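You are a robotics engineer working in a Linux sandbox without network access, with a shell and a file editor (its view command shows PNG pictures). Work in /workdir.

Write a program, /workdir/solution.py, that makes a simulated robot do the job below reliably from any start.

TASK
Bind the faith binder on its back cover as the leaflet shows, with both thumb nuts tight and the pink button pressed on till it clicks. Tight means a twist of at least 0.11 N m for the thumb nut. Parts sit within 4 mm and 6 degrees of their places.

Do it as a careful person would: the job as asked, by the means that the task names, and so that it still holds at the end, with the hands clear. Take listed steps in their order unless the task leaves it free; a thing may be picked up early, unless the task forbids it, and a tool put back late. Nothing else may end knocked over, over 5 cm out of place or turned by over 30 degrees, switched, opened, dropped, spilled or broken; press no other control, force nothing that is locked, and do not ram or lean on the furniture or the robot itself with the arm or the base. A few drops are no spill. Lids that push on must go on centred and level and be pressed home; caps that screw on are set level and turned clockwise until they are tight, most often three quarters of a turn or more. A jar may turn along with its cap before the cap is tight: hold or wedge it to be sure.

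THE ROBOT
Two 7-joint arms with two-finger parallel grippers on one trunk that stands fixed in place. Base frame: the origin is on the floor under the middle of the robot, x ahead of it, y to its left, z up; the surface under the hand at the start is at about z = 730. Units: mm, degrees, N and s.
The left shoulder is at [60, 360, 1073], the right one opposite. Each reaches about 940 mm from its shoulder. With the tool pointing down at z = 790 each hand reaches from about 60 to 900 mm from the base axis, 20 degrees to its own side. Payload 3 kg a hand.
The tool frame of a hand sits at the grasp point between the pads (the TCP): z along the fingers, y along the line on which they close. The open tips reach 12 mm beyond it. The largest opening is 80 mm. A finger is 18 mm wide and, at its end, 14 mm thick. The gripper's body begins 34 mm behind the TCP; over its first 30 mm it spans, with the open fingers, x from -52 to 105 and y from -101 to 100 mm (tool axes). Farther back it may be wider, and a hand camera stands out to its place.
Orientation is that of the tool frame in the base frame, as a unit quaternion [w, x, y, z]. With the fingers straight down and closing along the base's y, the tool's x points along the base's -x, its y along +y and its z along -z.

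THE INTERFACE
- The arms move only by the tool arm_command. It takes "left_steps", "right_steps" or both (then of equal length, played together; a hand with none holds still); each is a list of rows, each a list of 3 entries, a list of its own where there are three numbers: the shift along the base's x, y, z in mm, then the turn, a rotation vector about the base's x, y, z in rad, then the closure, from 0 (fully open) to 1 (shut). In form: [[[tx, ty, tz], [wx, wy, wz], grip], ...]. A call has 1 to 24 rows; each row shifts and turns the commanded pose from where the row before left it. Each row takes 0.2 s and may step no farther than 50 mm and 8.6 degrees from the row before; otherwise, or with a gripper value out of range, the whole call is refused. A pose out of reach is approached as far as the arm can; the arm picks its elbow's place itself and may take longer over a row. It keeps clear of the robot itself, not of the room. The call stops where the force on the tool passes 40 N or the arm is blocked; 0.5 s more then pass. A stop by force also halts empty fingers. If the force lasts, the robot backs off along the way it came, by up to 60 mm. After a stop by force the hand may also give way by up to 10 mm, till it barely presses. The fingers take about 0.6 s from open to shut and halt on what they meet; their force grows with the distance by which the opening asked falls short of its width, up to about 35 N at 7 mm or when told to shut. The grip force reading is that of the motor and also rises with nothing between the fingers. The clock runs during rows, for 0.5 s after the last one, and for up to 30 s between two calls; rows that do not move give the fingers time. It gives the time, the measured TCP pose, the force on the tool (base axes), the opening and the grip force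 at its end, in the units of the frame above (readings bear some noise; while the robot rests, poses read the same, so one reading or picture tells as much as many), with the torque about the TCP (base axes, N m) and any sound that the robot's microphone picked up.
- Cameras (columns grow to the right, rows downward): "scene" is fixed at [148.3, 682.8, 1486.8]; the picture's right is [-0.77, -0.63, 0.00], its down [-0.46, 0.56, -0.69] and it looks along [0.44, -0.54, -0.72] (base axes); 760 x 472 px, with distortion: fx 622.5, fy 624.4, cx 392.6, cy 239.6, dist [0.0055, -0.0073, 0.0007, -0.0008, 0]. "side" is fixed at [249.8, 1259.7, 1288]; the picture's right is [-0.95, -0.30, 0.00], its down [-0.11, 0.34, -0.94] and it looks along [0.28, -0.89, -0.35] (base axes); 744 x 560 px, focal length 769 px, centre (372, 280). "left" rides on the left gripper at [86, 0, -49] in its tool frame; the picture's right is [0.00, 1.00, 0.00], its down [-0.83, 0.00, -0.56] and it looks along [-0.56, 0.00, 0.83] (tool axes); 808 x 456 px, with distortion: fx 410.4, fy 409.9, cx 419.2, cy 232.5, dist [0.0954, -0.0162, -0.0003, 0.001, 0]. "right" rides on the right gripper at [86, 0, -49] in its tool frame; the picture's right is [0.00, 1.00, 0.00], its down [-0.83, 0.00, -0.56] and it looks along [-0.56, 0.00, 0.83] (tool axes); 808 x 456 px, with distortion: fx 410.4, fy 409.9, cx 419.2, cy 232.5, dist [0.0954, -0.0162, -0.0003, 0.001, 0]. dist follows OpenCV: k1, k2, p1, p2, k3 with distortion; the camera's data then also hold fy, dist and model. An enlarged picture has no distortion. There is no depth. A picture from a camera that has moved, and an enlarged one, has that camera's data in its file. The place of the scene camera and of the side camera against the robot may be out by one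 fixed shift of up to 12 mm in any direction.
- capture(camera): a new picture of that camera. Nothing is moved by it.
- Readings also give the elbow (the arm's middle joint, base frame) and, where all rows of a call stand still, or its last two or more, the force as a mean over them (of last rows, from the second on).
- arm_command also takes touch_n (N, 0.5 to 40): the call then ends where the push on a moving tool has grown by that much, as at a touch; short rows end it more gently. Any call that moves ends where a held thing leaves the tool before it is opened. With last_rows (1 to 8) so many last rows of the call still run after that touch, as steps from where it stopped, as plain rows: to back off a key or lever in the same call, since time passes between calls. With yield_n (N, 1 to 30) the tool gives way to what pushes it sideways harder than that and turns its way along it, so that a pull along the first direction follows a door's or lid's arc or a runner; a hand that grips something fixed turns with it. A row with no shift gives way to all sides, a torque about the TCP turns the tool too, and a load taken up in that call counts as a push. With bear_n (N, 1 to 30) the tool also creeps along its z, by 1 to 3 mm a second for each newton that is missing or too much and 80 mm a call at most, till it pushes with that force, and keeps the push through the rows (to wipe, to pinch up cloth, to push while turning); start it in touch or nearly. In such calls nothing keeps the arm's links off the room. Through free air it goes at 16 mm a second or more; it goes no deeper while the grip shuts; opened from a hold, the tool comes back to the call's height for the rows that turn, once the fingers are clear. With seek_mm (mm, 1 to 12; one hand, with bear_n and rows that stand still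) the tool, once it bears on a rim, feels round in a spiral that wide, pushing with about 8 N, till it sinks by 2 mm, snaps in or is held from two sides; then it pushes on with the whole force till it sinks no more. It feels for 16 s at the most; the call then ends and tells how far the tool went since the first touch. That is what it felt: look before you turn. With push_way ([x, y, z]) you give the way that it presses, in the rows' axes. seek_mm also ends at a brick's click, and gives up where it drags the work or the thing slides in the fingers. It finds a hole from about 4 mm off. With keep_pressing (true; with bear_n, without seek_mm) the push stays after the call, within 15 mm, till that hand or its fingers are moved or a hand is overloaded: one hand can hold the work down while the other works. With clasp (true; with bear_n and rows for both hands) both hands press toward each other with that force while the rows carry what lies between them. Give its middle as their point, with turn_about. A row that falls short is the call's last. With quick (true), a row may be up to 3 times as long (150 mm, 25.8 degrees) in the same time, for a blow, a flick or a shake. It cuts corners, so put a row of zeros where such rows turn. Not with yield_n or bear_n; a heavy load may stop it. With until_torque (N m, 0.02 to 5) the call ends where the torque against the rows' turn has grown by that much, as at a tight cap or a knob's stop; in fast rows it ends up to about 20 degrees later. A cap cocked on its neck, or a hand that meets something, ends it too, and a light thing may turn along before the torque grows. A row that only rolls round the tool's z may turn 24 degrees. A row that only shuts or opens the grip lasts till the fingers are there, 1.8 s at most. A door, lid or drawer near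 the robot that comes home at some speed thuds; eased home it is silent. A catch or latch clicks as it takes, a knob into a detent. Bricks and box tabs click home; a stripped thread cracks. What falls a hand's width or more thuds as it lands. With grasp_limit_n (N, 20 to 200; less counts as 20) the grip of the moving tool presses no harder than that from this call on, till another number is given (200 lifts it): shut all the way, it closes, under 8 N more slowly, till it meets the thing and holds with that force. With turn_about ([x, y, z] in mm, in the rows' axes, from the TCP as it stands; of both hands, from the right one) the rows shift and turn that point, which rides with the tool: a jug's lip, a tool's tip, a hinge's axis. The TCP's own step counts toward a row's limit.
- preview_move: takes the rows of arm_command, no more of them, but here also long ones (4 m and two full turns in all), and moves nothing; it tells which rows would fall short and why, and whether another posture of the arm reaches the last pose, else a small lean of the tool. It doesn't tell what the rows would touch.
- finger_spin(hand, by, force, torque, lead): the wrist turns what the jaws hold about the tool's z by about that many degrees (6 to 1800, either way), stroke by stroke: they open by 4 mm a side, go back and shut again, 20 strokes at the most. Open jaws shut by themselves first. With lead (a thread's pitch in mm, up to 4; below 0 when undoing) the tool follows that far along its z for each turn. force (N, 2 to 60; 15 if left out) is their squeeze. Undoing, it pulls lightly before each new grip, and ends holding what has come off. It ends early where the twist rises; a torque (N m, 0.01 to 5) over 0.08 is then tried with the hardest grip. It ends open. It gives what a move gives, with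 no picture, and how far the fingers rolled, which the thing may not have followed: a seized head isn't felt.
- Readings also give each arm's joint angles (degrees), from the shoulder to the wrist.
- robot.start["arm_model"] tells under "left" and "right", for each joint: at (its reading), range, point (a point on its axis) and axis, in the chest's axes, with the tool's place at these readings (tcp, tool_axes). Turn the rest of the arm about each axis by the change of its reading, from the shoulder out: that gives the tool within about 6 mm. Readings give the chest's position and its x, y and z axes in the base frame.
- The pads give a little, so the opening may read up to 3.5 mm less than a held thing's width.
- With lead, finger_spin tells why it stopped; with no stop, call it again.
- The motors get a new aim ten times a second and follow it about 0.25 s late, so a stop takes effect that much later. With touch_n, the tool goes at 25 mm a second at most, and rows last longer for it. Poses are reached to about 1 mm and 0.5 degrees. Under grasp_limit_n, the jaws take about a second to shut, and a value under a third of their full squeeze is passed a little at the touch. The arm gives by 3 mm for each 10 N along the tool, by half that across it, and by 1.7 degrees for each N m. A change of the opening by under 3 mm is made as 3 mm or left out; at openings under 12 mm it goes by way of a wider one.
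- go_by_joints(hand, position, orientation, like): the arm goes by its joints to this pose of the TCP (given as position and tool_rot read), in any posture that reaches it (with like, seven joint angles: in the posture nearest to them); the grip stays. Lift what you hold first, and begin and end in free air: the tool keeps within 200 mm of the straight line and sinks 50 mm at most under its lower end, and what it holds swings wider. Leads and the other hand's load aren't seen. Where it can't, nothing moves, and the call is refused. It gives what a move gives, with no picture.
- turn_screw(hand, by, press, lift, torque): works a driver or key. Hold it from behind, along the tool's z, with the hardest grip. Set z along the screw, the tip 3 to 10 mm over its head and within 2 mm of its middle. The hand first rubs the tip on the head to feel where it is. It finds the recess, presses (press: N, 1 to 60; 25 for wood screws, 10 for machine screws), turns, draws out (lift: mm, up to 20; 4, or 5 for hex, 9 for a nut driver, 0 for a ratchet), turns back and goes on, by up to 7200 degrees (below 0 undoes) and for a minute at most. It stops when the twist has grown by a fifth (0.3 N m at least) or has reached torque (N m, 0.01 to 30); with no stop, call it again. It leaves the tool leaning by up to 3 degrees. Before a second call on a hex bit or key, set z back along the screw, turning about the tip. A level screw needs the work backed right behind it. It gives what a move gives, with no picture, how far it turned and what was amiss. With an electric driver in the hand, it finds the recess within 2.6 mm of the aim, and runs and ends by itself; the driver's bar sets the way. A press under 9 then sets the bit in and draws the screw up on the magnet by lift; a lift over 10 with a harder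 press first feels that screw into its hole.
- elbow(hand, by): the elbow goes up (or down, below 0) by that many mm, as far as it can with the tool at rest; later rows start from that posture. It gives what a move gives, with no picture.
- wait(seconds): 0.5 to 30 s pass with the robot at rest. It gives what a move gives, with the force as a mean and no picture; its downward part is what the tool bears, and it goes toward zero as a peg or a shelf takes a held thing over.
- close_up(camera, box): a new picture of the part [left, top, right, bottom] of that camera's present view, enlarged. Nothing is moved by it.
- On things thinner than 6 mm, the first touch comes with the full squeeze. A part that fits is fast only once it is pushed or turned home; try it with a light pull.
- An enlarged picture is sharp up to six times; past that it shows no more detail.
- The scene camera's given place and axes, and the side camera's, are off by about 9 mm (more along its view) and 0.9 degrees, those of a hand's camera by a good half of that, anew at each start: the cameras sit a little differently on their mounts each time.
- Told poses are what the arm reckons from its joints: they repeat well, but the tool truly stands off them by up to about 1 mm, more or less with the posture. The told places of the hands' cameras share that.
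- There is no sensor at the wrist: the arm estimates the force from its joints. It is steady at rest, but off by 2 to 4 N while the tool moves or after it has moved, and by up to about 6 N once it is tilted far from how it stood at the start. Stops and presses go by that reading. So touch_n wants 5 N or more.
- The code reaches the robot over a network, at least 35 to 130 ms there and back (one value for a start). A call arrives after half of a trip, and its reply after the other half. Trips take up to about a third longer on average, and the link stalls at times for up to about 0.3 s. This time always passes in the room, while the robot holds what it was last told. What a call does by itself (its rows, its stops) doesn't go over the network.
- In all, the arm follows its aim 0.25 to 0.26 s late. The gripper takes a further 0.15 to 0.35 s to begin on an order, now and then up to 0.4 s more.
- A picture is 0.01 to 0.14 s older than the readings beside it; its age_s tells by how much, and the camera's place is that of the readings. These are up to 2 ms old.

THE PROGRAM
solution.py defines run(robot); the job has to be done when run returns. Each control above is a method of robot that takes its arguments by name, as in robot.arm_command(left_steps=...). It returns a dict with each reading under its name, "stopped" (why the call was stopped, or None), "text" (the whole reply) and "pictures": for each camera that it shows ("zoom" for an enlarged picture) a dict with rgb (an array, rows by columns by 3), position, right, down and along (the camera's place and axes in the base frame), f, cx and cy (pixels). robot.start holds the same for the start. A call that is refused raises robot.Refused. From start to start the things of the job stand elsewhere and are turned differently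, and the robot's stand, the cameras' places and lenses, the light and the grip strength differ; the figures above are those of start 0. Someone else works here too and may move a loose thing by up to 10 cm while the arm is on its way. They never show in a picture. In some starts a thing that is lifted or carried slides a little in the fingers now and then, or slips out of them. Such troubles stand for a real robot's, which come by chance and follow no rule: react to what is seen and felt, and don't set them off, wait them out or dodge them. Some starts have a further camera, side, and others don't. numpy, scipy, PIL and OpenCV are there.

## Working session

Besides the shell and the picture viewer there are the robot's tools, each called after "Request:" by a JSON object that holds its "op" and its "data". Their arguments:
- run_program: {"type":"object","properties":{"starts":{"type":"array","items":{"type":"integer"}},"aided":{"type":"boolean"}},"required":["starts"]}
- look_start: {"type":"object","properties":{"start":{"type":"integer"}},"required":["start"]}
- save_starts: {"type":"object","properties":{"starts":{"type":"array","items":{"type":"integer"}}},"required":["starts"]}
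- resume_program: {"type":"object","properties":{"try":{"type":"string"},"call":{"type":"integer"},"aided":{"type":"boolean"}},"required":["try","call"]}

Start 0 reads:
clock: 0.0
left_position: [613.2, 287.1, 1040.6]
left_tool_rot: [0.0, -0.001, 1.0, 0.0]
left_wrist_force: [0.0, 0.0, 0.0]
left_wrist_torque: [0.0, 0.0, 0.0]
left_width: 80.1
left_gripper_force: 0.1
left_joint angles: [4.6, 3.5, 3.0, 118.8, -0.2, 57.7, 7.7]
left_elbow: [161.2, 348.2, 1382.9]
right_position: [571.0, -241.5, 1039.8]
right_tool_rot: [0.0, 0.0, 1.0, 0.0]
right_wrist_force: [0.0, 0.0, 0.0]
right_wrist_torque: [0.0, 0.0, 0.0]
right_width: 80.1
right_gripper_force: 0.0
right_joint angles: [8.4, -2.0, 4.6, 125.8, 0.2, 56.3, 12.9]
right_elbow: [129.0, -343.0, 1392.0]
chest position: [0.3, -0.0, 1073.2]
chest axes: [[1.0, 0.0004, 0.0], [-0.0004, 1.0, 0.0], [0.0, 0.0, 1.0]]
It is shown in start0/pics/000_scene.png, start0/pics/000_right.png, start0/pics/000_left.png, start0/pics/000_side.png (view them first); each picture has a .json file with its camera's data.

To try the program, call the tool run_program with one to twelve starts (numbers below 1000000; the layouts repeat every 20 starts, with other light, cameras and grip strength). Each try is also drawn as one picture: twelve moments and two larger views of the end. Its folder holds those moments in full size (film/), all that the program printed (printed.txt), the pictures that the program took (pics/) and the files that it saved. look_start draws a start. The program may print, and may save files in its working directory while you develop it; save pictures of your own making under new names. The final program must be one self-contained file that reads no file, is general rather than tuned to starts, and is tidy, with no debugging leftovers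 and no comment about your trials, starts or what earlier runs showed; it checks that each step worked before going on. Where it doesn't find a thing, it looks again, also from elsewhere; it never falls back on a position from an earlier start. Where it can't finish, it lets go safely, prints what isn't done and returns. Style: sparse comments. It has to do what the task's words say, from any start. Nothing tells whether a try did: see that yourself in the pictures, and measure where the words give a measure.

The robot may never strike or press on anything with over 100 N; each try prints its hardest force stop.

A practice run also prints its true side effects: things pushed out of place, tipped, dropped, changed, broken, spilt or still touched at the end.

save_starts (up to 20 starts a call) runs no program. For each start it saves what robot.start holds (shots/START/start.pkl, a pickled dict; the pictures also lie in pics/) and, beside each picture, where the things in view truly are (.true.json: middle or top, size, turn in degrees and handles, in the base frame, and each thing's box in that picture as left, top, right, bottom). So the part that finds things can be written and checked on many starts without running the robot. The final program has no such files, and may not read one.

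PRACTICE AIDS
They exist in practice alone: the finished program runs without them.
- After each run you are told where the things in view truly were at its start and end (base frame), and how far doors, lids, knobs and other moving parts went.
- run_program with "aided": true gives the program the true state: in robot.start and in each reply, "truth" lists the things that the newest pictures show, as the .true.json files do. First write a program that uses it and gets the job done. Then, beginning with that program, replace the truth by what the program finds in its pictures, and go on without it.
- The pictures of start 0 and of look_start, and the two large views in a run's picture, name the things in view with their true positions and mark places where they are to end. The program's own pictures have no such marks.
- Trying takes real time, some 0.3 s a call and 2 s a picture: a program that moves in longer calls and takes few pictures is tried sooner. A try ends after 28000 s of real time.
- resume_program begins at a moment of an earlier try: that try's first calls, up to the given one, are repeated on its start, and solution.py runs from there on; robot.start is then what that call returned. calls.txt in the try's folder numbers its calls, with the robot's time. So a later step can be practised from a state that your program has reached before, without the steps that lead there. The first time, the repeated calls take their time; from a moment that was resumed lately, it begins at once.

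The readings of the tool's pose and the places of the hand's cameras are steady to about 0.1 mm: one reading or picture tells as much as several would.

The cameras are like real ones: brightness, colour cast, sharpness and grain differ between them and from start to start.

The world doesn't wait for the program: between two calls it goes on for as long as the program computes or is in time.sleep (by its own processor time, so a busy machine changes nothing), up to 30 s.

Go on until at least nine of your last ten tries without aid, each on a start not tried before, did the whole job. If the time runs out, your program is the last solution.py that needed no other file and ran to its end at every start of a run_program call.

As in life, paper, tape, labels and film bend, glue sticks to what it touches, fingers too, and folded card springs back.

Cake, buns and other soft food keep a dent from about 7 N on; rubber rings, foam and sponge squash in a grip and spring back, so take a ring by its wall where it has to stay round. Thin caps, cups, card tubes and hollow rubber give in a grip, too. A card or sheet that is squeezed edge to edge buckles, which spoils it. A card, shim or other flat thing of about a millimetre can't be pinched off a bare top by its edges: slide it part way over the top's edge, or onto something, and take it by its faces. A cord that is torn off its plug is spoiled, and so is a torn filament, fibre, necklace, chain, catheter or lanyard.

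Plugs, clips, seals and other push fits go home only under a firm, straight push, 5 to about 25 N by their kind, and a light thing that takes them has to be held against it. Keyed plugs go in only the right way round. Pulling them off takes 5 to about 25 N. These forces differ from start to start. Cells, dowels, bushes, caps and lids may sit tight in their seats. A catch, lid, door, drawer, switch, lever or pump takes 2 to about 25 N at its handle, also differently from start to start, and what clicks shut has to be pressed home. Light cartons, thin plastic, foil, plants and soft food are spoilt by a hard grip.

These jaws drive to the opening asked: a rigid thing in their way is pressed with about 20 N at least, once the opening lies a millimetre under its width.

```bash
cd /workdir; ls -laR . | head -50; cat start0/pics/*.json; nproc; free -g; python3 -c "import cv2, scipy, numpy; print(cv2.__version__, scipy.__version__, numpy.__version__)"; pip list 2>/dev/null
```

```text
.:
total 16
drwxr-xr-x  4 agent agent 4096 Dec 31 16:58 .
drwxr-xr-x 22 root  root  4096 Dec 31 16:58 ..
drwxr-xr-x  2 agent agent 4096 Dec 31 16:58 pics
drwxr-xr-x  3 agent agent 4096 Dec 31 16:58 start0

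./pics:
total 8
drwxr-xr-x 2 agent agent 4096 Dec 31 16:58 .
drwxr-xr-x 4 agent agent 4096 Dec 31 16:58 ..

./start0:
total 12
drwxr-xr-x 3 agent agent 4096 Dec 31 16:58 .
drwxr-xr-x 4 agent agent 4096 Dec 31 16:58 ..
drwxr-xr-x 2 agent agent 4096 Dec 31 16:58 pics

./start0/pics:
total 2112
drwxr-xr-x 2 agent agent   4096 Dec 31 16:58 .
drwxr-xr-x 3 agent agent   4096 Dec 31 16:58 ..
-rw-r--r-- 1 agent agent    271 Jan  1  1970 000_left.json
-rw-r--r-- 1 agent agent 454528 Jan  1  1970 000_left.png
-rw-r--r-- 1 agent agent    268 Jan  1  1970 000_right.json
-rw-r--r-- 1 agent agent 436475 Jan  1  1970 000_right.png
-rw-r--r-- 1 agent agent    276 Jan  1  1970 000_scene.json
-rw-r--r-- 1 agent agent 596193 Jan  1  1970 000_scene.png
-rw-r--r-- 1 agent agent    198 Jan  1  1970 000_side.json
-rw-r--r-- 1 agent agent 647144 Jan  1  1970 000_side.png
{"position": [526.8, 286.4, 1089.5], "right": [-0.0012, 1.0, -0.0002], "down": [0.8267, 0.0011, 0.5625], "along": [0.5625, 0.0005, -0.8267], "f": 410.4, "cx": 419.2, "cy": 232.5, "fy": 409.9, "dist": [0.0954, -0.0162, -0.0003, 0.001, 0], "model": "radial", "age_s": 0.02}{"position": [484.8, -241.5, 1089.1], "right": [0.0008, 1.0, 0.0005], "down": [0.8267, -0.001, 0.5626], "along": [0.5626, 0.0, -0.8267], "f": 410.4, "cx": 419.2, "cy": 232.5, "fy": 409.9, "dist": [0.0954, -0.0162, -0.0003, 0.001, 0], "model": "radial", "age_s": 0.046}{"position": [148.3, 682.8, 1486.8], "right": [-0.7743, -0.6328, 0.0], "down": [-0.4572, 0.5595, -0.6913], "along": [0.4375, -0.5353, -0.7226], "f": 622.5, "cx": 392.6, "cy": 239.6, "fy": 624.4, "dist": [0.0055, -0.0073, 0.0007, -0.0008, 0], "model": "radial", "age_s": 0.029}{"position": [249.8, 1259.7, 1288.0], "right": [-0.9545, -0.2982, 0.0], "down": [-0.1057, 0.3383, -0.9351], "along": [0.2788,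 -0.8925, -0.3545], "f": 769.3, "cx": 372.0, "cy": 280.0, "age_s": 0.016}2
               total        used        free      shared  buff/cache   available
Mem:               3           0           3           0           0           3
Swap:              0           0           0
4.12.0 1.16.1 2.3.5
```

View /workdir/start0/pics/000_scene.png

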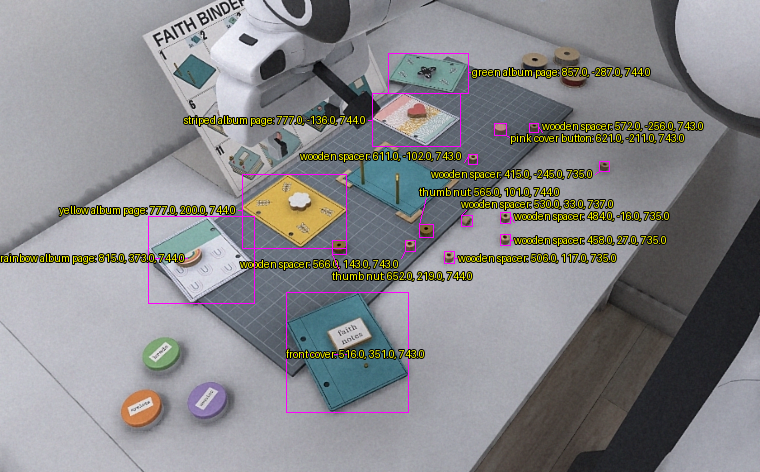

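View /workdir/start0/pics/000_right.png

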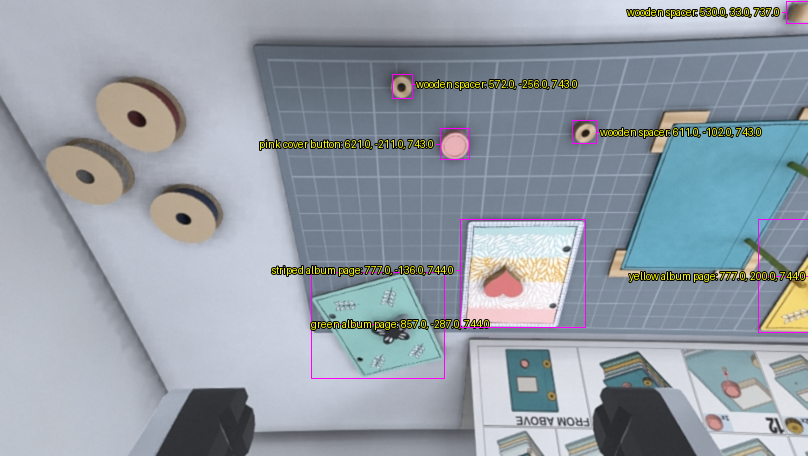

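View /workdir/start0/pics/000_left.png

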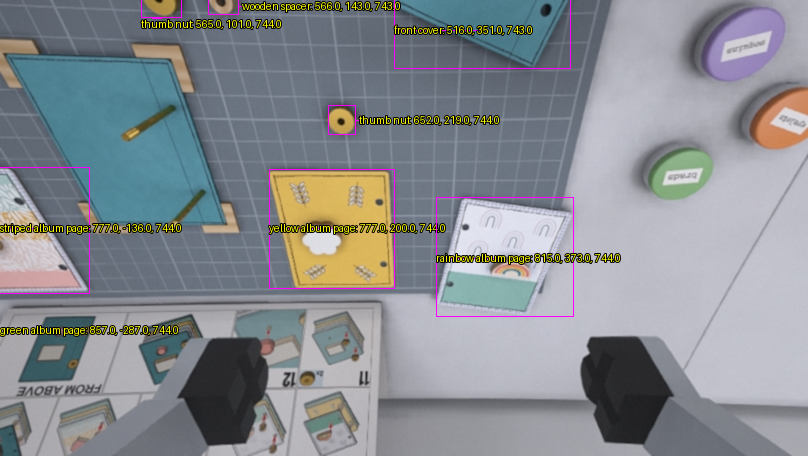

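View /workdir/start0/pics/000_side.png

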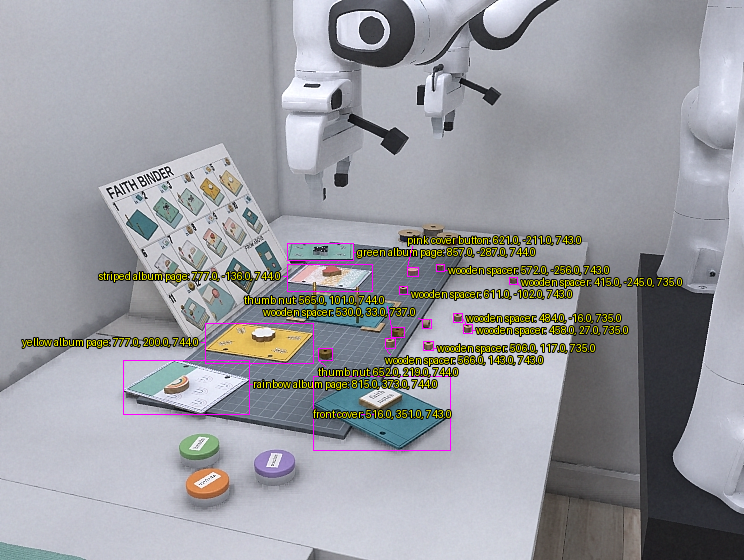

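Request:
{"op": "save_starts", "data": {"starts": [0,1,2,3,4,5,6,7,8,9,10,11,12,13,14,15,16,17,18,19]}}

```text
shots/0: start.pkl, pics/000_scene.true.json, pics/000_right.true.json, pics/000_left.true.json, pics/000_side.true.json
shots/1: start.pkl, pics/000_scene.true.json, pics/000_right.true.json, pics/000_left.true.json, pics/000_side.true.json
shots/2: start.pkl, pics/000_scene.true.json, pics/000_right.true.json, pics/000_left.true.json, pics/000_side.true.json
shots/3: start.pkl, pics/000_scene.true.json, pics/000_right.true.json, pics/000_left.true.json, pics/000_side.true.json
shots/4: start.pkl, pics/000_scene.true.json, pics/000_right.true.json, pics/000_left.true.json, pics/000_side.true.json
shots/5: start.pkl, pics/000_scene.true.json, pics/000_right.true.json, pics/000_left.true.json, pics/000_side.true.json
shots/6: start.pkl, pics/000_scene.true.json, pics/000_right.true.json, pics/000_left.true.json, pics/000_side.true.json
shots/7: start.pkl, pics/000_scene.true.json, pics/000_right.true.json, pics/000_left.true.json, pics/000_side.true.json
shots/8: start.pkl, pics/000_scene.true.json, pics/000_right.true.json, pics/000_left.true.json, pics/000_side.true.json
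shots/9: start.pkl, pics/000_scene.true.json, pics/000_right.true.json, pics/000_left.true.json, pics/000_side.true.json
shots/10: start.pkl, pics/000_scene.true.json, pics/000_right.true.json, pics/000_left.true.json, pics/000_side.true.json
shots/11: start.pkl, pics/000_scene.true.json, pics/000_right.true.json, pics/000_left.true.json, pics/000_side.true.json
shots/12: start.pkl, pics/000_scene.true.json, pics/000_right.true.json, pics/000_left.true.json, pics/000_side.true.json
shots/13: start.pkl, pics/000_scene.true.json, pics/000_right.true.json, pics/000_left.true.json, pics/000_side.true.json
shots/14: start.pkl, pics/000_scene.true.json, pics/000_right.true.json, pics/000_left.true.json, pics/000_side.true.json
shots/15: start.pkl, pics/000_scene.true.json, pics/000_right.true.json, pics/000_left.true.json, pics/000_side.true.json
shots/16: start.pkl, pics/000_scene.true.json, pics/000_right.true.json, pics/000_left.true.json, pics/000_side.true.json
shots/17: start.pkl, pics/000_scene.true.json, pics/000_right.true.json, pics/000_left.true.json, pics/000_side.true.json
shots/18: start.pkl, pics/000_scene.true.json, pics/000_right.true.json, pics/000_left.true.json, pics/000_side.true.json
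shots/19: start.pkl, pics/000_scene.true.json, pics/000_right.true.json, pics/000_left.true.json, pics/000_side.true.json
```

```bash
cd /workdir; ls -R shots | head -40; cat shots/0/pics/*scene.true.json
```

```text
shots:
0
1
10
11
12
13
14
15
16
17
18
19
2
3
4
5
6
7
8
9

shots/0:
pics
start.pkl

shots/0/pics:
000_left.json
000_left.png
000_left.true.json
000_right.json
000_right.png
000_right.true.json
000_scene.json
000_scene.png
000_scene.true.json
000_side.json
000_side.png
000_side.true.json

{"time_s": 0.0, "things": [{"name": "green album page", "centre": [857.0, -287.0, 744.0], "size": [114.0, 148.0, 13.0], "yaw": 109.0, "tilt": 0, "foot_top_z": [738.0, 751.0], "box": [388, 53, 468, 93]}, {"name": "wooden spacer", "centre": [611.0, -102.0, 743.0], "size": [16.0, 14.0, 10.0], "yaw": 16.0, "tilt": 0, "foot_top_z": [738.0, 748.0], "box": [468, 154, 477, 164]}, {"name": "wooden spacer", "centre": [566.0, 143.0, 743.0], "size": [16.0, 14.0, 10.0], "yaw": 40.0, "tilt": 0, "foot_top_z": [738.0, 748.0], "box": [405, 240, 415, 251]}, {"name": "yellow album page", "centre": [777.0, 200.0, 744.0], "size": [114.0, 148.0, 13.0], "yaw": -90.0, "tilt": 0, "foot_top_z": [738.0, 751.0], "box": [242, 174, 346, 248]}, {"name": "wooden spacer", "centre": [506.0, 117.0, 735.0], "size": [16.0, 14.0, 10.0], "yaw": 165.0, "tilt": 0, "foot_top_z": [730.0, 740.0], "box": [444, 251, 454, 263]}, {"name": "wooden spacer", "centre": [458.0, 27.0, 735.0], "size": [16.0, 14.0, 10.0], "yaw": -7.0, "tilt": 0, "foot_top_z": [730.0, 740.0], "box": [500, 234, 510, 245]}, {"name": "rainbow album page", "centre": [815.0, 373.0, 744.0], "size": [114.0, 148.0, 13.0], "yaw": 81.0, "tilt": 0, "foot_top_z": [738.0, 751.0], "box": [148, 216, 254, 303]}, {"name": "wooden spacer", "centre": [530.0, 33.0,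 737.0], "size": [16.0, 14.0, 10.0], "yaw": -94.0, "tilt": 90, "foot_top_z": [727.0, 747.0], "box": [461, 215, 472, 226]}, {"name": "wooden spacer", "centre": [415.0, -245.0, 735.0], "size": [16.0, 14.0, 10.0], "yaw": -88.0, "tilt": 0, "foot_top_z": [730.0, 740.0], "box": [599, 161, 609, 171]}, {"name": "striped album page", "centre": [777.0, -136.0, 744.0], "size": [114.0, 148.0, 13.0], "yaw": -90.0, "tilt": 0, "foot_top_z": [738.0, 751.0], "box": [372, 93, 460, 146]}, {"name": "wooden spacer", "centre": [484.0, -16.0, 735.0], "size": [16.0, 14.0, 10.0], "yaw": 179.0, "tilt": 0, "foot_top_z": [730.0, 740.0], "box": [500, 212, 510, 223]}, {"name": "wooden spacer", "centre": [572.0, -256.0, 743.0], "size": [16.0, 14.0, 10.0], "yaw": 89.0, "tilt": 0, "foot_top_z": [738.0, 748.0], "box": [529, 123, 538, 132]}, {"name": "front cover", "centre": [516.0, 351.0, 743.0], "size": [120.0, 156.0, 14.0], "yaw": -112.0, "tilt": 4, "foot_top_z": [730.0, 756.0], "box": [286, 292, 408, 412]}, {"name": "thumb nut", "centre": [652.0, 219.0, 744.0], "size": [22.0, 22.0, 12.0], "yaw": 113.0, "tilt": 0, "foot_top_z": [738.0, 750.0], "box": [332, 240, 346, 254]}, {"name": "thumb nut", "centre": [565.0, 101.0, 744.0], "size": [22.0, 22.0, 12.0], "yaw": 94.0, "tilt": 0, "foot_top_z": [738.0, 750.0], "box": [419, 224, 433, 237]}, {"name": "pink cover button", "centre": [621.0, -211.0, 743.0], "size": [24.0, 24.0, 10.0], "yaw": 75.0, "tilt": 0, "foot_top_z": [738.0, 748.0], "box": [494, 123, 506, 135]}]}
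```

```bash
cd /workdir; cat > /workdir/solution.py <<'EOF'
import numpy as np, pickle
def run(robot):
    print(robot.start.keys())
    print(robot.start['text'])
    print(robot.start['arm_model'])
    print(robot.start.get('truth'))
    print([m for m in dir(robot) if not m.startswith('_')])
    r = robot.close_up(camera='side', box=[80,130,300,350])
    print(r.keys(), r['text'])
    r = robot.arm_command(left_steps=[[[-20,20,10],[0,0,0],0]]*10, right_steps=[[[-10,0,10],[0,0,0],0]]*10)
    print(r.keys(), r['text'])
    print(r['pictures'].keys())
    r = robot.close_up(camera='scene', box=[130,0,400,210])
    r = robot.close_up(camera='scene', box=[130,0,265,105])
    r = robot.close_up(camera='scene', box=[230,0,365,105])
    r = robot.close_up(camera='scene', box=[180,90,315,195])
    r = robot.close_up(camera='scene', box=[260,50,395,155])
    print({k:(v if k!='rgb' else v.shape) for k,v in r['pictures']['zoom'].items()})
EOF
python3 - <<'EOF'
import pickle
s=pickle.load(open('shots/0/start.pkl','rb'))
print(s.keys())
import cv2, numpy as np
ims=[]
for i in range(20):
    im=cv2.imread(f'shots/{i}/pics/000_scene.png')
    print(i, im.shape)
    ims.append(cv2.resize(im,(760,472)))
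for k in range(0,20,4):
    cv2.imwrite(f'/tmp/m{k}.png', np.vstack([np.hstack(ims[k:k+2]),np.hstack(ims[k+2:k+4])]))
EOF
```

```text
dict_keys(['stopped', 'text', 'clock', 'left_position', 'left_tool_rot', 'left_wrist_force', 'left_wrist_torque', 'left_width', 'left_gripper_force', 'left_joint angles', 'left_elbow', 'right_position', 'right_tool_rot', 'right_wrist_force', 'right_wrist_torque', 'right_width', 'right_gripper_force', 'right_joint angles', 'right_elbow', 'chest position', 'chest axes', 'pictures', 'arm_model'])
0 (472, 760, 3)
1 (472, 760, 3)
2 (472, 760, 3)
3 (472, 760, 3)
4 (472, 760, 3)
5 (472, 760, 3)
6 (472, 760, 3)
7 (472, 760, 3)
8 (472, 760, 3)
9 (472, 760, 3)
10 (472, 760, 3)
11 (472, 760, 3)
12 (472, 760, 3)
13 (472, 760, 3)
14 (472, 760, 3)
15 (472, 760, 3)
16 (472, 760, 3)
17 (472, 760, 3)
18 (472, 760, 3)
19 (472, 760, 3)
```

Request:
{"op": "run_program", "data": {"starts": [0], "aided": true}}

```text
start 0: the program ran to its end; ended at 4 s after 7 calls; force stops 0; side effects: none; picture: runs/002_start0/film.png
truly, at the start (base frame, mm): green album page middle [857.0, -287.0, 744.0], turned 109.0 degrees; wooden spacer middle [611.0, -102.0, 743.0], turned 16.0 degrees; wooden spacer middle [566.0, 143.0, 743.0], turned 40.0 degrees; yellow album page middle [777.0, 200.0, 744.0], turned -90.0 degrees; wooden spacer middle [506.0, 117.0, 735.0], turned 165.0 degrees; wooden spacer middle [458.0, 27.0, 735.0], turned -7.0 degrees; rainbow album page middle [815.0, 373.0, 744.0], turned 81.0 degrees; wooden spacer middle [530.0, 33.0, 737.0], turned -94.0 degrees; wooden spacer middle [415.0, -245.0, 735.0], turned -88.0 degrees; striped album page middle [777.0, -136.0, 744.0], turned -90.0 degrees; wooden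 spacer middle [484.0, -16.0, 735.0], turned 179.0 degrees; wooden spacer middle [572.0, -256.0, 743.0], turned 89.0 degrees; front cover middle [516.0, 351.0, 743.0], turned -112.0 degrees; thumb nut middle [652.0, 219.0, 744.0], turned 113.0 degrees; thumb nut middle [565.0, 101.0, 744.0], turned 94.0 degrees; pink cover button middle [621.0, -211.0, 743.0], turned 75.0 degrees
truly, at the end (base frame, mm): green album page middle [857.0, -287.0, 744.0], turned 109.0 degrees; wooden spacer middle [611.0, -102.0, 743.0], turned 16.0 degrees; wooden spacer middle [566.0, 143.0, 743.0], turned 40.0 degrees; yellow album page middle [777.0, 200.0, 744.0], turned -90.0 degrees; wooden spacer middle [506.0, 117.0, 735.0], turned 165.0 degrees; wooden spacer middle [458.0, 27.0, 735.0], turned -7.0 degrees; rainbow album page middle [815.0, 373.0, 744.0], turned 81.0 degrees; wooden spacer middle [530.0, 33.0, 737.0], turned -94.0 degrees; wooden spacer middle [415.0, -245.0, 735.0], turned -88.0 degrees; striped album page middle [777.0, -136.0, 744.0], turned -90.0 degrees; wooden spacer middle [484.0, -16.0, 735.0], turned 179.0 degrees; wooden spacer middle [572.0, -256.0, 743.0], turned 89.0 degrees; front cover middle [516.0, 351.0, 743.0], turned -112.0 degrees; thumb nut middle [652.0, 219.0, 744.0], turned 113.0 degrees; thumb nut middle [565.0, 101.0, 744.0], turned 94.0 degrees; pink cover button middle [621.0, -211.0, 743.0], turned 75.0 degrees
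.0, 740.0]}, {'name': 'wooden spacer', 'centre': [572.0, -256.0, 743.0], 'size': [16.0, 14.0, 10.0], 'yaw': 89.0, 'tilt': 0, 'foot_top_z': [738.0, 748.0]}, {'name': 'front cover', 'centre': [516.0, 351.0, 743.0], 'size': [120.0, 156.0, 14.0], 'yaw': -112.0, 'tilt': 4, 'foot_top_z': [730.0, 756.0]}, {'name': 'thumb nut', 'centre': [652.0, 219.0, 744.0], 'size': [22.0, 22.0, 12.0], 'yaw': 113.0, 'tilt': 0, 'foot_top_z': [738.0, 750.0]}, {'name': 'thumb nut', 'centre': [565.0, 101.0, 744.0], 'size': [22.0, 22.0, 12.0], 'yaw': 94.0, 'tilt': 0, 'foot_top_z': [738.0, 750.0]}, {'name': 'pink cover button', 'centre': [621.0, -211.0, 743.0], 'size': [24.0, 24.0, 10.0], 'yaw': 75.0, 'tilt': 0, 'foot_top_z': [738.0, 748.0]}]
['Refused', 'start']
dict_keys(['stopped', 'text', '2.55 times; it has an f, cx and cy of its own', 'truth', 'pictures']) 2.55 times; it has an f, cx and cy of its own
dict_keys(['stopped', 'text', 'clock', 'left_position', 'left_tool_rot', 'left_wrist_force', 'left_wrist_torque', 'left_width', 'left_gripper_force', 'left_joint angles', 'left_elbow', 'right_position', 'right_tool_rot', 'right_wrist_force', 'right_wrist_torque', 'right_width', 'right_gripper_force', 'right_joint angles', 'right_elbow', "left joints allow a turn about the tool's z of", "right joints allow a turn about the tool's z of", 'chest position', 'chest axes', 'truth', 'pictures']) clock: 2.8
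left_position: [412.8, 486.2, 1140.6]
left_tool_rot: [0.001, -0.001, 1.0, -0.002]
left_wrist_force: [0.0, 1.6, 0.4]
left_wrist_torque: [-0.1, 0.1, 0.0]
left_width: 80.1
left_gripper_force: 0.0
left_joint angles: [-6.8, -34.0, -10.8, 140.4, -6.1, 73.1, -14.0]
left_elbow: [-50.8, 362.0, 1379.9]
right_position: [470.7, -241.7, 1139.4]
right_tool_rot: [-0.001, 0.0, 1.0, 0.0]
right_wrist_force: [-0.3, 0.6, 1.0]
right_wrist_torque: [0.01, 0.05, 0.02]
right_width: 80.1
right_gripper_force: 0.1
right_joint angles: [9.8, -23.6, 5.5, 132.8, 2.4, 70.8, 14.1]
right_elbow: [7.8, -361.1, 1395.1]
left joints allow a turn about the tool's z of: [250.0, -200.0]
right joints allow a turn about the tool's z of: [110.0, -280.0]
chest position: [0.5, -0.1, 1073.2]
chest axes: [[1.0, 0.0, -0.0002], [0.0, 1.0, 0.0001], [0.0002, -0.0001, 1.0]]
dict_keys([])
{'position': array([ 148.3,  682.8, 1486.8]), 'right': array([-0.7743, -0.6328,  0.    ]), 'down': array([-0.4572,  0.5595, -0.6913]), 'along': array([ 0.4375, -0.5353, -0.7226]), 'f': 2809.8, 'cx': 673.4, 'cy': 853.3, 'age_s': 0.031, 'rgb': (473, 760, 3)}
```

```bash
cd /workdir; ls -R runs; cut -c1-3000 runs/002_start0/printed.txt; cat runs/002_start0/calls.txt
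```

```text
runs:
002_start0

runs/002_start0:
calls.txt
film
film.png
pics
printed.txt
solution.py

runs/002_start0/film:
00_0s.png
01_0s.png
02_0s.png
03_0s.png
04_0s.png
05_0s.png
06_4s.png
07_4s.png
08_4s.png
09_4s.png
10_4s.png
11_4s.png

runs/002_start0/pics:
000_left.json
000_left.png
000_right.json
000_right.png
000_scene.json
000_scene.png
000_side.json
000_side.png
001_zoom.json
001_zoom.png
003_zoom.json
003_zoom.png
004_zoom.json
004_zoom.png
005_zoom.json
005_zoom.png
006_zoom.json
006_zoom.png
007_zoom.json
007_zoom.png
dict_keys(['stopped', 'text', 'clock', 'left_position', 'left_tool_rot', 'left_wrist_force', 'left_wrist_torque', 'left_width', 'left_gripper_force', 'left_joint angles', 'left_elbow', 'right_position', 'right_tool_rot', 'right_wrist_force', 'right_wrist_torque', 'right_width', 'right_gripper_force', 'right_joint angles', 'right_elbow', 'chest position', 'chest axes', 'truth', 'pictures', 'arm_model'])
clock: 0.0
left_position: [613.2, 287.1, 1040.6]
left_tool_rot: [0.0, -0.001, 1.0, 0.0]
left_wrist_force: [0.0, 0.0, 0.0]
left_wrist_torque: [0.0, 0.0, 0.0]
left_width: 80.1
left_gripper_force: 0.1
left_joint angles: [4.6, 3.5, 3.0, 118.8, -0.2, 57.7, 7.7]
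left_elbow: [161.2, 348.2, 1382.9]
right_position: [571.0, -241.5, 1039.8]
right_tool_rot: [0.0, 0.0, 1.0, 0.0]
right_wrist_force: [0.0, 0.0, 0.0]
right_wrist_torque: [0.0, 0.0, 0.0]
right_width: 80.1
right_gripper_force: 0.0
right_joint angles: [8.4, -2.0, 4.6, 125.8, 0.2, 56.3, 12.9]
right_elbow: [129.0, -343.0, 1392.0]
chest position: [0.3, -0.0, 1073.2]
chest axes: [[1.0, 0.0004, 0.0], [-0.0004, 1.0, 0.0], [0.0, 0.0, 1.0]]
{'left': {'at': [4.55, 3.5, 3.02, 118.84, -0.17, 57.7, 7.75], 'range': [[-164.0, 164.0], [-99.0, 99.0], [-164.0, 164.0], [6.0, 174.0], [-164.0, 164.0], [-33.0, 179.0], [-209.0, 119.0]], 'point': [[60.0, 360.0, 0.0], [60.0, 360.0, 0.0], [79.3, 358.5, 315.4], [160.9, 347.6, 310.4], [526.2, 298.7, 174.6], [526.2, 298.7, 174.6], [613.3, 286.9, 67.6]], 'axis': [[0.0, 0.0, -1.0], [0.0793, 0.9968, 0.0], [-0.0609, 0.0048, -0.9981], [0.1316, 0.9913, -0.0032], [-0.8373, 0.1129, 0.535], [0.1332, 0.9911, -0.0007], [0.0008, 0.0006, 1.0]], 'slides': [False, False, False, False, False, False, False], 'tcp': [613.2, 286.8, -32.4], 'tool_axes': [[-1.0, -0.0016, 0.0008], [-0.0016, 1.0, -0.0006], [-0.0008, -0.0006, -1.0]]}, 'right': {'at': [8.38, -2.02, 4.63, 125.78, 0.19, 56.27, 12.93], 'range': [[-164.0, 164.0], [-99.0, 99.0], [-164.0, 164.0], [6.0, 174.0], [-164.0, 164.0], [-33.0, 179.0], [-209.0, 119.0]], 'point': [[60.0, -360.0, 0.0], [60.0, -360.0, 0.0], [49.0, -361.6, 315.8], [129.3, -343.1, 318.7], [485.1, -261.3, 173.9], [485.1, -261.3, 173.9], [570.9, -241.7, 66.8]], 'axis': [[0.0, 0.0, 1.0], [-0.1458, 0.9893, 0.0], [-0.0348, -0.0051, 0.9994], [-0.225, 0.9743, -0.0028], [0.8103, 0.1856, -0.5558], [-0.2232, 0.9748, -0.0001], [-0.0006, -0.0002, -1.0]], 'slides': [False, False, False, False, False, False, False], 'tcp': [570.8, -241.7, -33.2], 'tool_axes': [[-1.0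, 0.0005, 0.0006], [0.0005, 1.0, -0.0002], [-0.0006, -0.0002, -1.0]]}}
[{'name': 'green album page', 'centre': [857.0, -287.0, 744.0], 'size': [114.0, 148.0, 13.0], 'yaw': 109.0, 'tilt': 0, 'foot_top_z': [738.0, 751.0]}, {'name': 'wooden spacer', 'centre': [611.0, -102.0, 743.0], 'size': [16.0, 14.0, 10.0], 'yaw': 16.0, 'tilt': 0, 'foot_top_z': [738.0, 748.0]}, {'name': 'wooden spacer', 'centre': [566.0, 143.0, 743.0], 'size': [16.0, 14.0, 10.0], 'yaw': 40.0, 'tilt': 0, 'foot_top_z': [738.0, 748.0]}, {'name': 'yellow album page', 'centre': [777.0, 200.0, 744.0], 'size': [114.0, 148.0, 13.0], 'yaw': -90.0, 'tilt': 0, 'foot_top_z': [738.0, 751.0]}, {'name': 'wooden spacer', 'centre': [506.0, 117.0, 735.0], 'size': [16.0, 14.0, 10.0], 'yaw': 165.0, 'tilt': 0, 'foot_top_z': [730.0, 740.0]}, {'name': 'wooden spacer', 'centre': [458.0, 27.0, 735.0], 'size': [16.0, 14.0, 10.0], 'yaw': -7.0, 'tilt': 0, 'foot_top_z': [730.0, 740.0]}, {'name': 'rainbow album page', 'centre': [815.0, 373.0, 744.0], 'size': [114.0, 148.0, 13.0], 'yaw': 81.0, 'tilt': 0, 'foot_top_z': [738.0, 751.0]}, {'name': 'wooden spacer', 'centre': [530.0, 33.0, 737.0], 'size': [16.0, 14.0, 10.0], 'yaw': -94.0, 'tilt': 90, 'foot_top_z': [727.0, 747.0]}, {'name': 'wooden spacer', 'centre': [415.0, -245.0, 735.0], 'size': [16.0, 14.0, 10.0], 'yaw': -88.0, 'tilt': 0, 'foot_top_z': [730.0, 740.0]}, {'name': 'striped album page', 'centre': [777.0, -136.0, 744.0], 'size': [114.0, 148.0, 13.0], 'yaw': -90.0, 'tilt': 0, 'foot_top_z': [738.0, 751.0]}, {'name': 'wooden spacer', 'centre': [484.0, -16.0, 735.0], 'size': [16.0, 14.0, 10.0], 'yaw': 179.0, 'tilt': 0, 'foot_top_z': [730.0, 740.0]}, {'name': 'wooden spacer', 'centre': [572.0, -256.0, 743.0], 'size': [16.0, 14.0, 10.0], 'yaw': 89.0, 'tilt': 0, 'foot_top_z': [738.0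, 748.0]}, {'name': 'front cover', 'centre': [516.0, 351.0, 743.0], 'size': [120.0, 156.0, 14.0], 'yaw': -112.0, 'tilt': 4, 'foot_top_z': [730.0, 756.0]}, {'name': 'thumb nut', 'centre': [652.0, 219.0, 744.0], 'size': [22.0, 22.0, 12.0], 'yaw': 113.0, 'tilt': 0, 'foot_top_z': [738.0, 750.0]}, {'name': 'thumb nut', 'centre': [565.0, 101.0, 744.0], 'size': [22.0, 22.0, 12.0], 'yaw': 94.0, 'tilt': 0, 'foot_top_z': [738.0, 750.0]}, {'name': 'pink cover button', 'centre': [621.0, -211.0, 743.0], 'size': [24.0, 24.0, 10.0], 'yaw': 75.0, 'tilt': 0, 'foot_top_z': [738.0, 748.0]}]
['Refused', 'start']
dict_keys(['stopped', 'text', '2.55 times; it has an f, cx and cy of its own', 'truth', 'pictures']) 2.55 times; it has an f, cx and cy of its own
dict_keys(['stopped', 'text', 'clock', 'left_position', 'left_tool_rot', 'left_wrist_force', 'left_wrist_torque', 'left_width', 'left_gripper_force', 'left_joint angles', 'left_elbow', 'right_position', 'right_tool_rot', 'right_wrist_force', 'right_wrist_torque', 'right_width', 'right_gripper_force', 'right_joint angles', 'right_elbow', "left joints allow a turn about the tool's z of", "right joints allow a turn about the tool's z of", 'chest position', 'chest axes', 'truth', 'pictures']) clock: 2.8
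left_position: [412.8, 486.2, 1140.6]
left_tool_rot: [0.001, -0.001, 1.0, -0.002]
left_wrist_force: [0.0, 1.6, 0.4]
left_wrist_torque: [-0.1, 0.1, 0.0]
left_width: 80.1
left_gripper_force: 0.0
left_joint angles: [-6.8, -34.0, -10.8, 140.4, -6.1, 73.1, -14.0]
left_elbow: [-50.8, 362.0, 1379.9]
right_position: [470.7, -241.7, 1139.4]
right_tool_rot: [-0.001, 0.0, 1.0, 0.0]
right_wrist_force: [-0.3, 0.6, 1.0]
right_wrist_torque: [0.01, 0.05, 0.02]
right_width: 80.1
right_gripper_force: 0.1
right_joint angles: [9.8, -23.6, 5.5, 132.8, 2.4, 70.8, 14.1]
right_elbow: [7.8, -361.1, 1395.1]
left joints allow a turn about the tool's z of: [250.0, -200.0]
right joints allow a turn about the tool's z of: [110.0, -280.0]
chest position: [0.5, -0.1, 1073.2]
chest axes: [[1.0, 0.0, -0.0002], [0.0, 1.0, 0.0001], [0.0002, -0.0001, 1.0]]
dict_keys([])
{'position': array([ 148.3,  682.8, 1486.8]), 'right': array([-0.7743, -0.6328,  0.    ]), 'down': array([-0.4572,  0.5595, -0.6913]), 'along': array([ 0.4375, -0.5353, -0.7226]), 'f': 2809.8, 'cx': 673.4, 'cy': 853.3, 'age_s': 0.031, 'rgb': (473, 760, 3)}
1 0.1 s close_up
2 2.8 s arm_command
3 2.9 s close_up
4 3.1 s close_up
5 3.2 s close_up
6 3.4 s close_up
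7 3.5 s close_up
```

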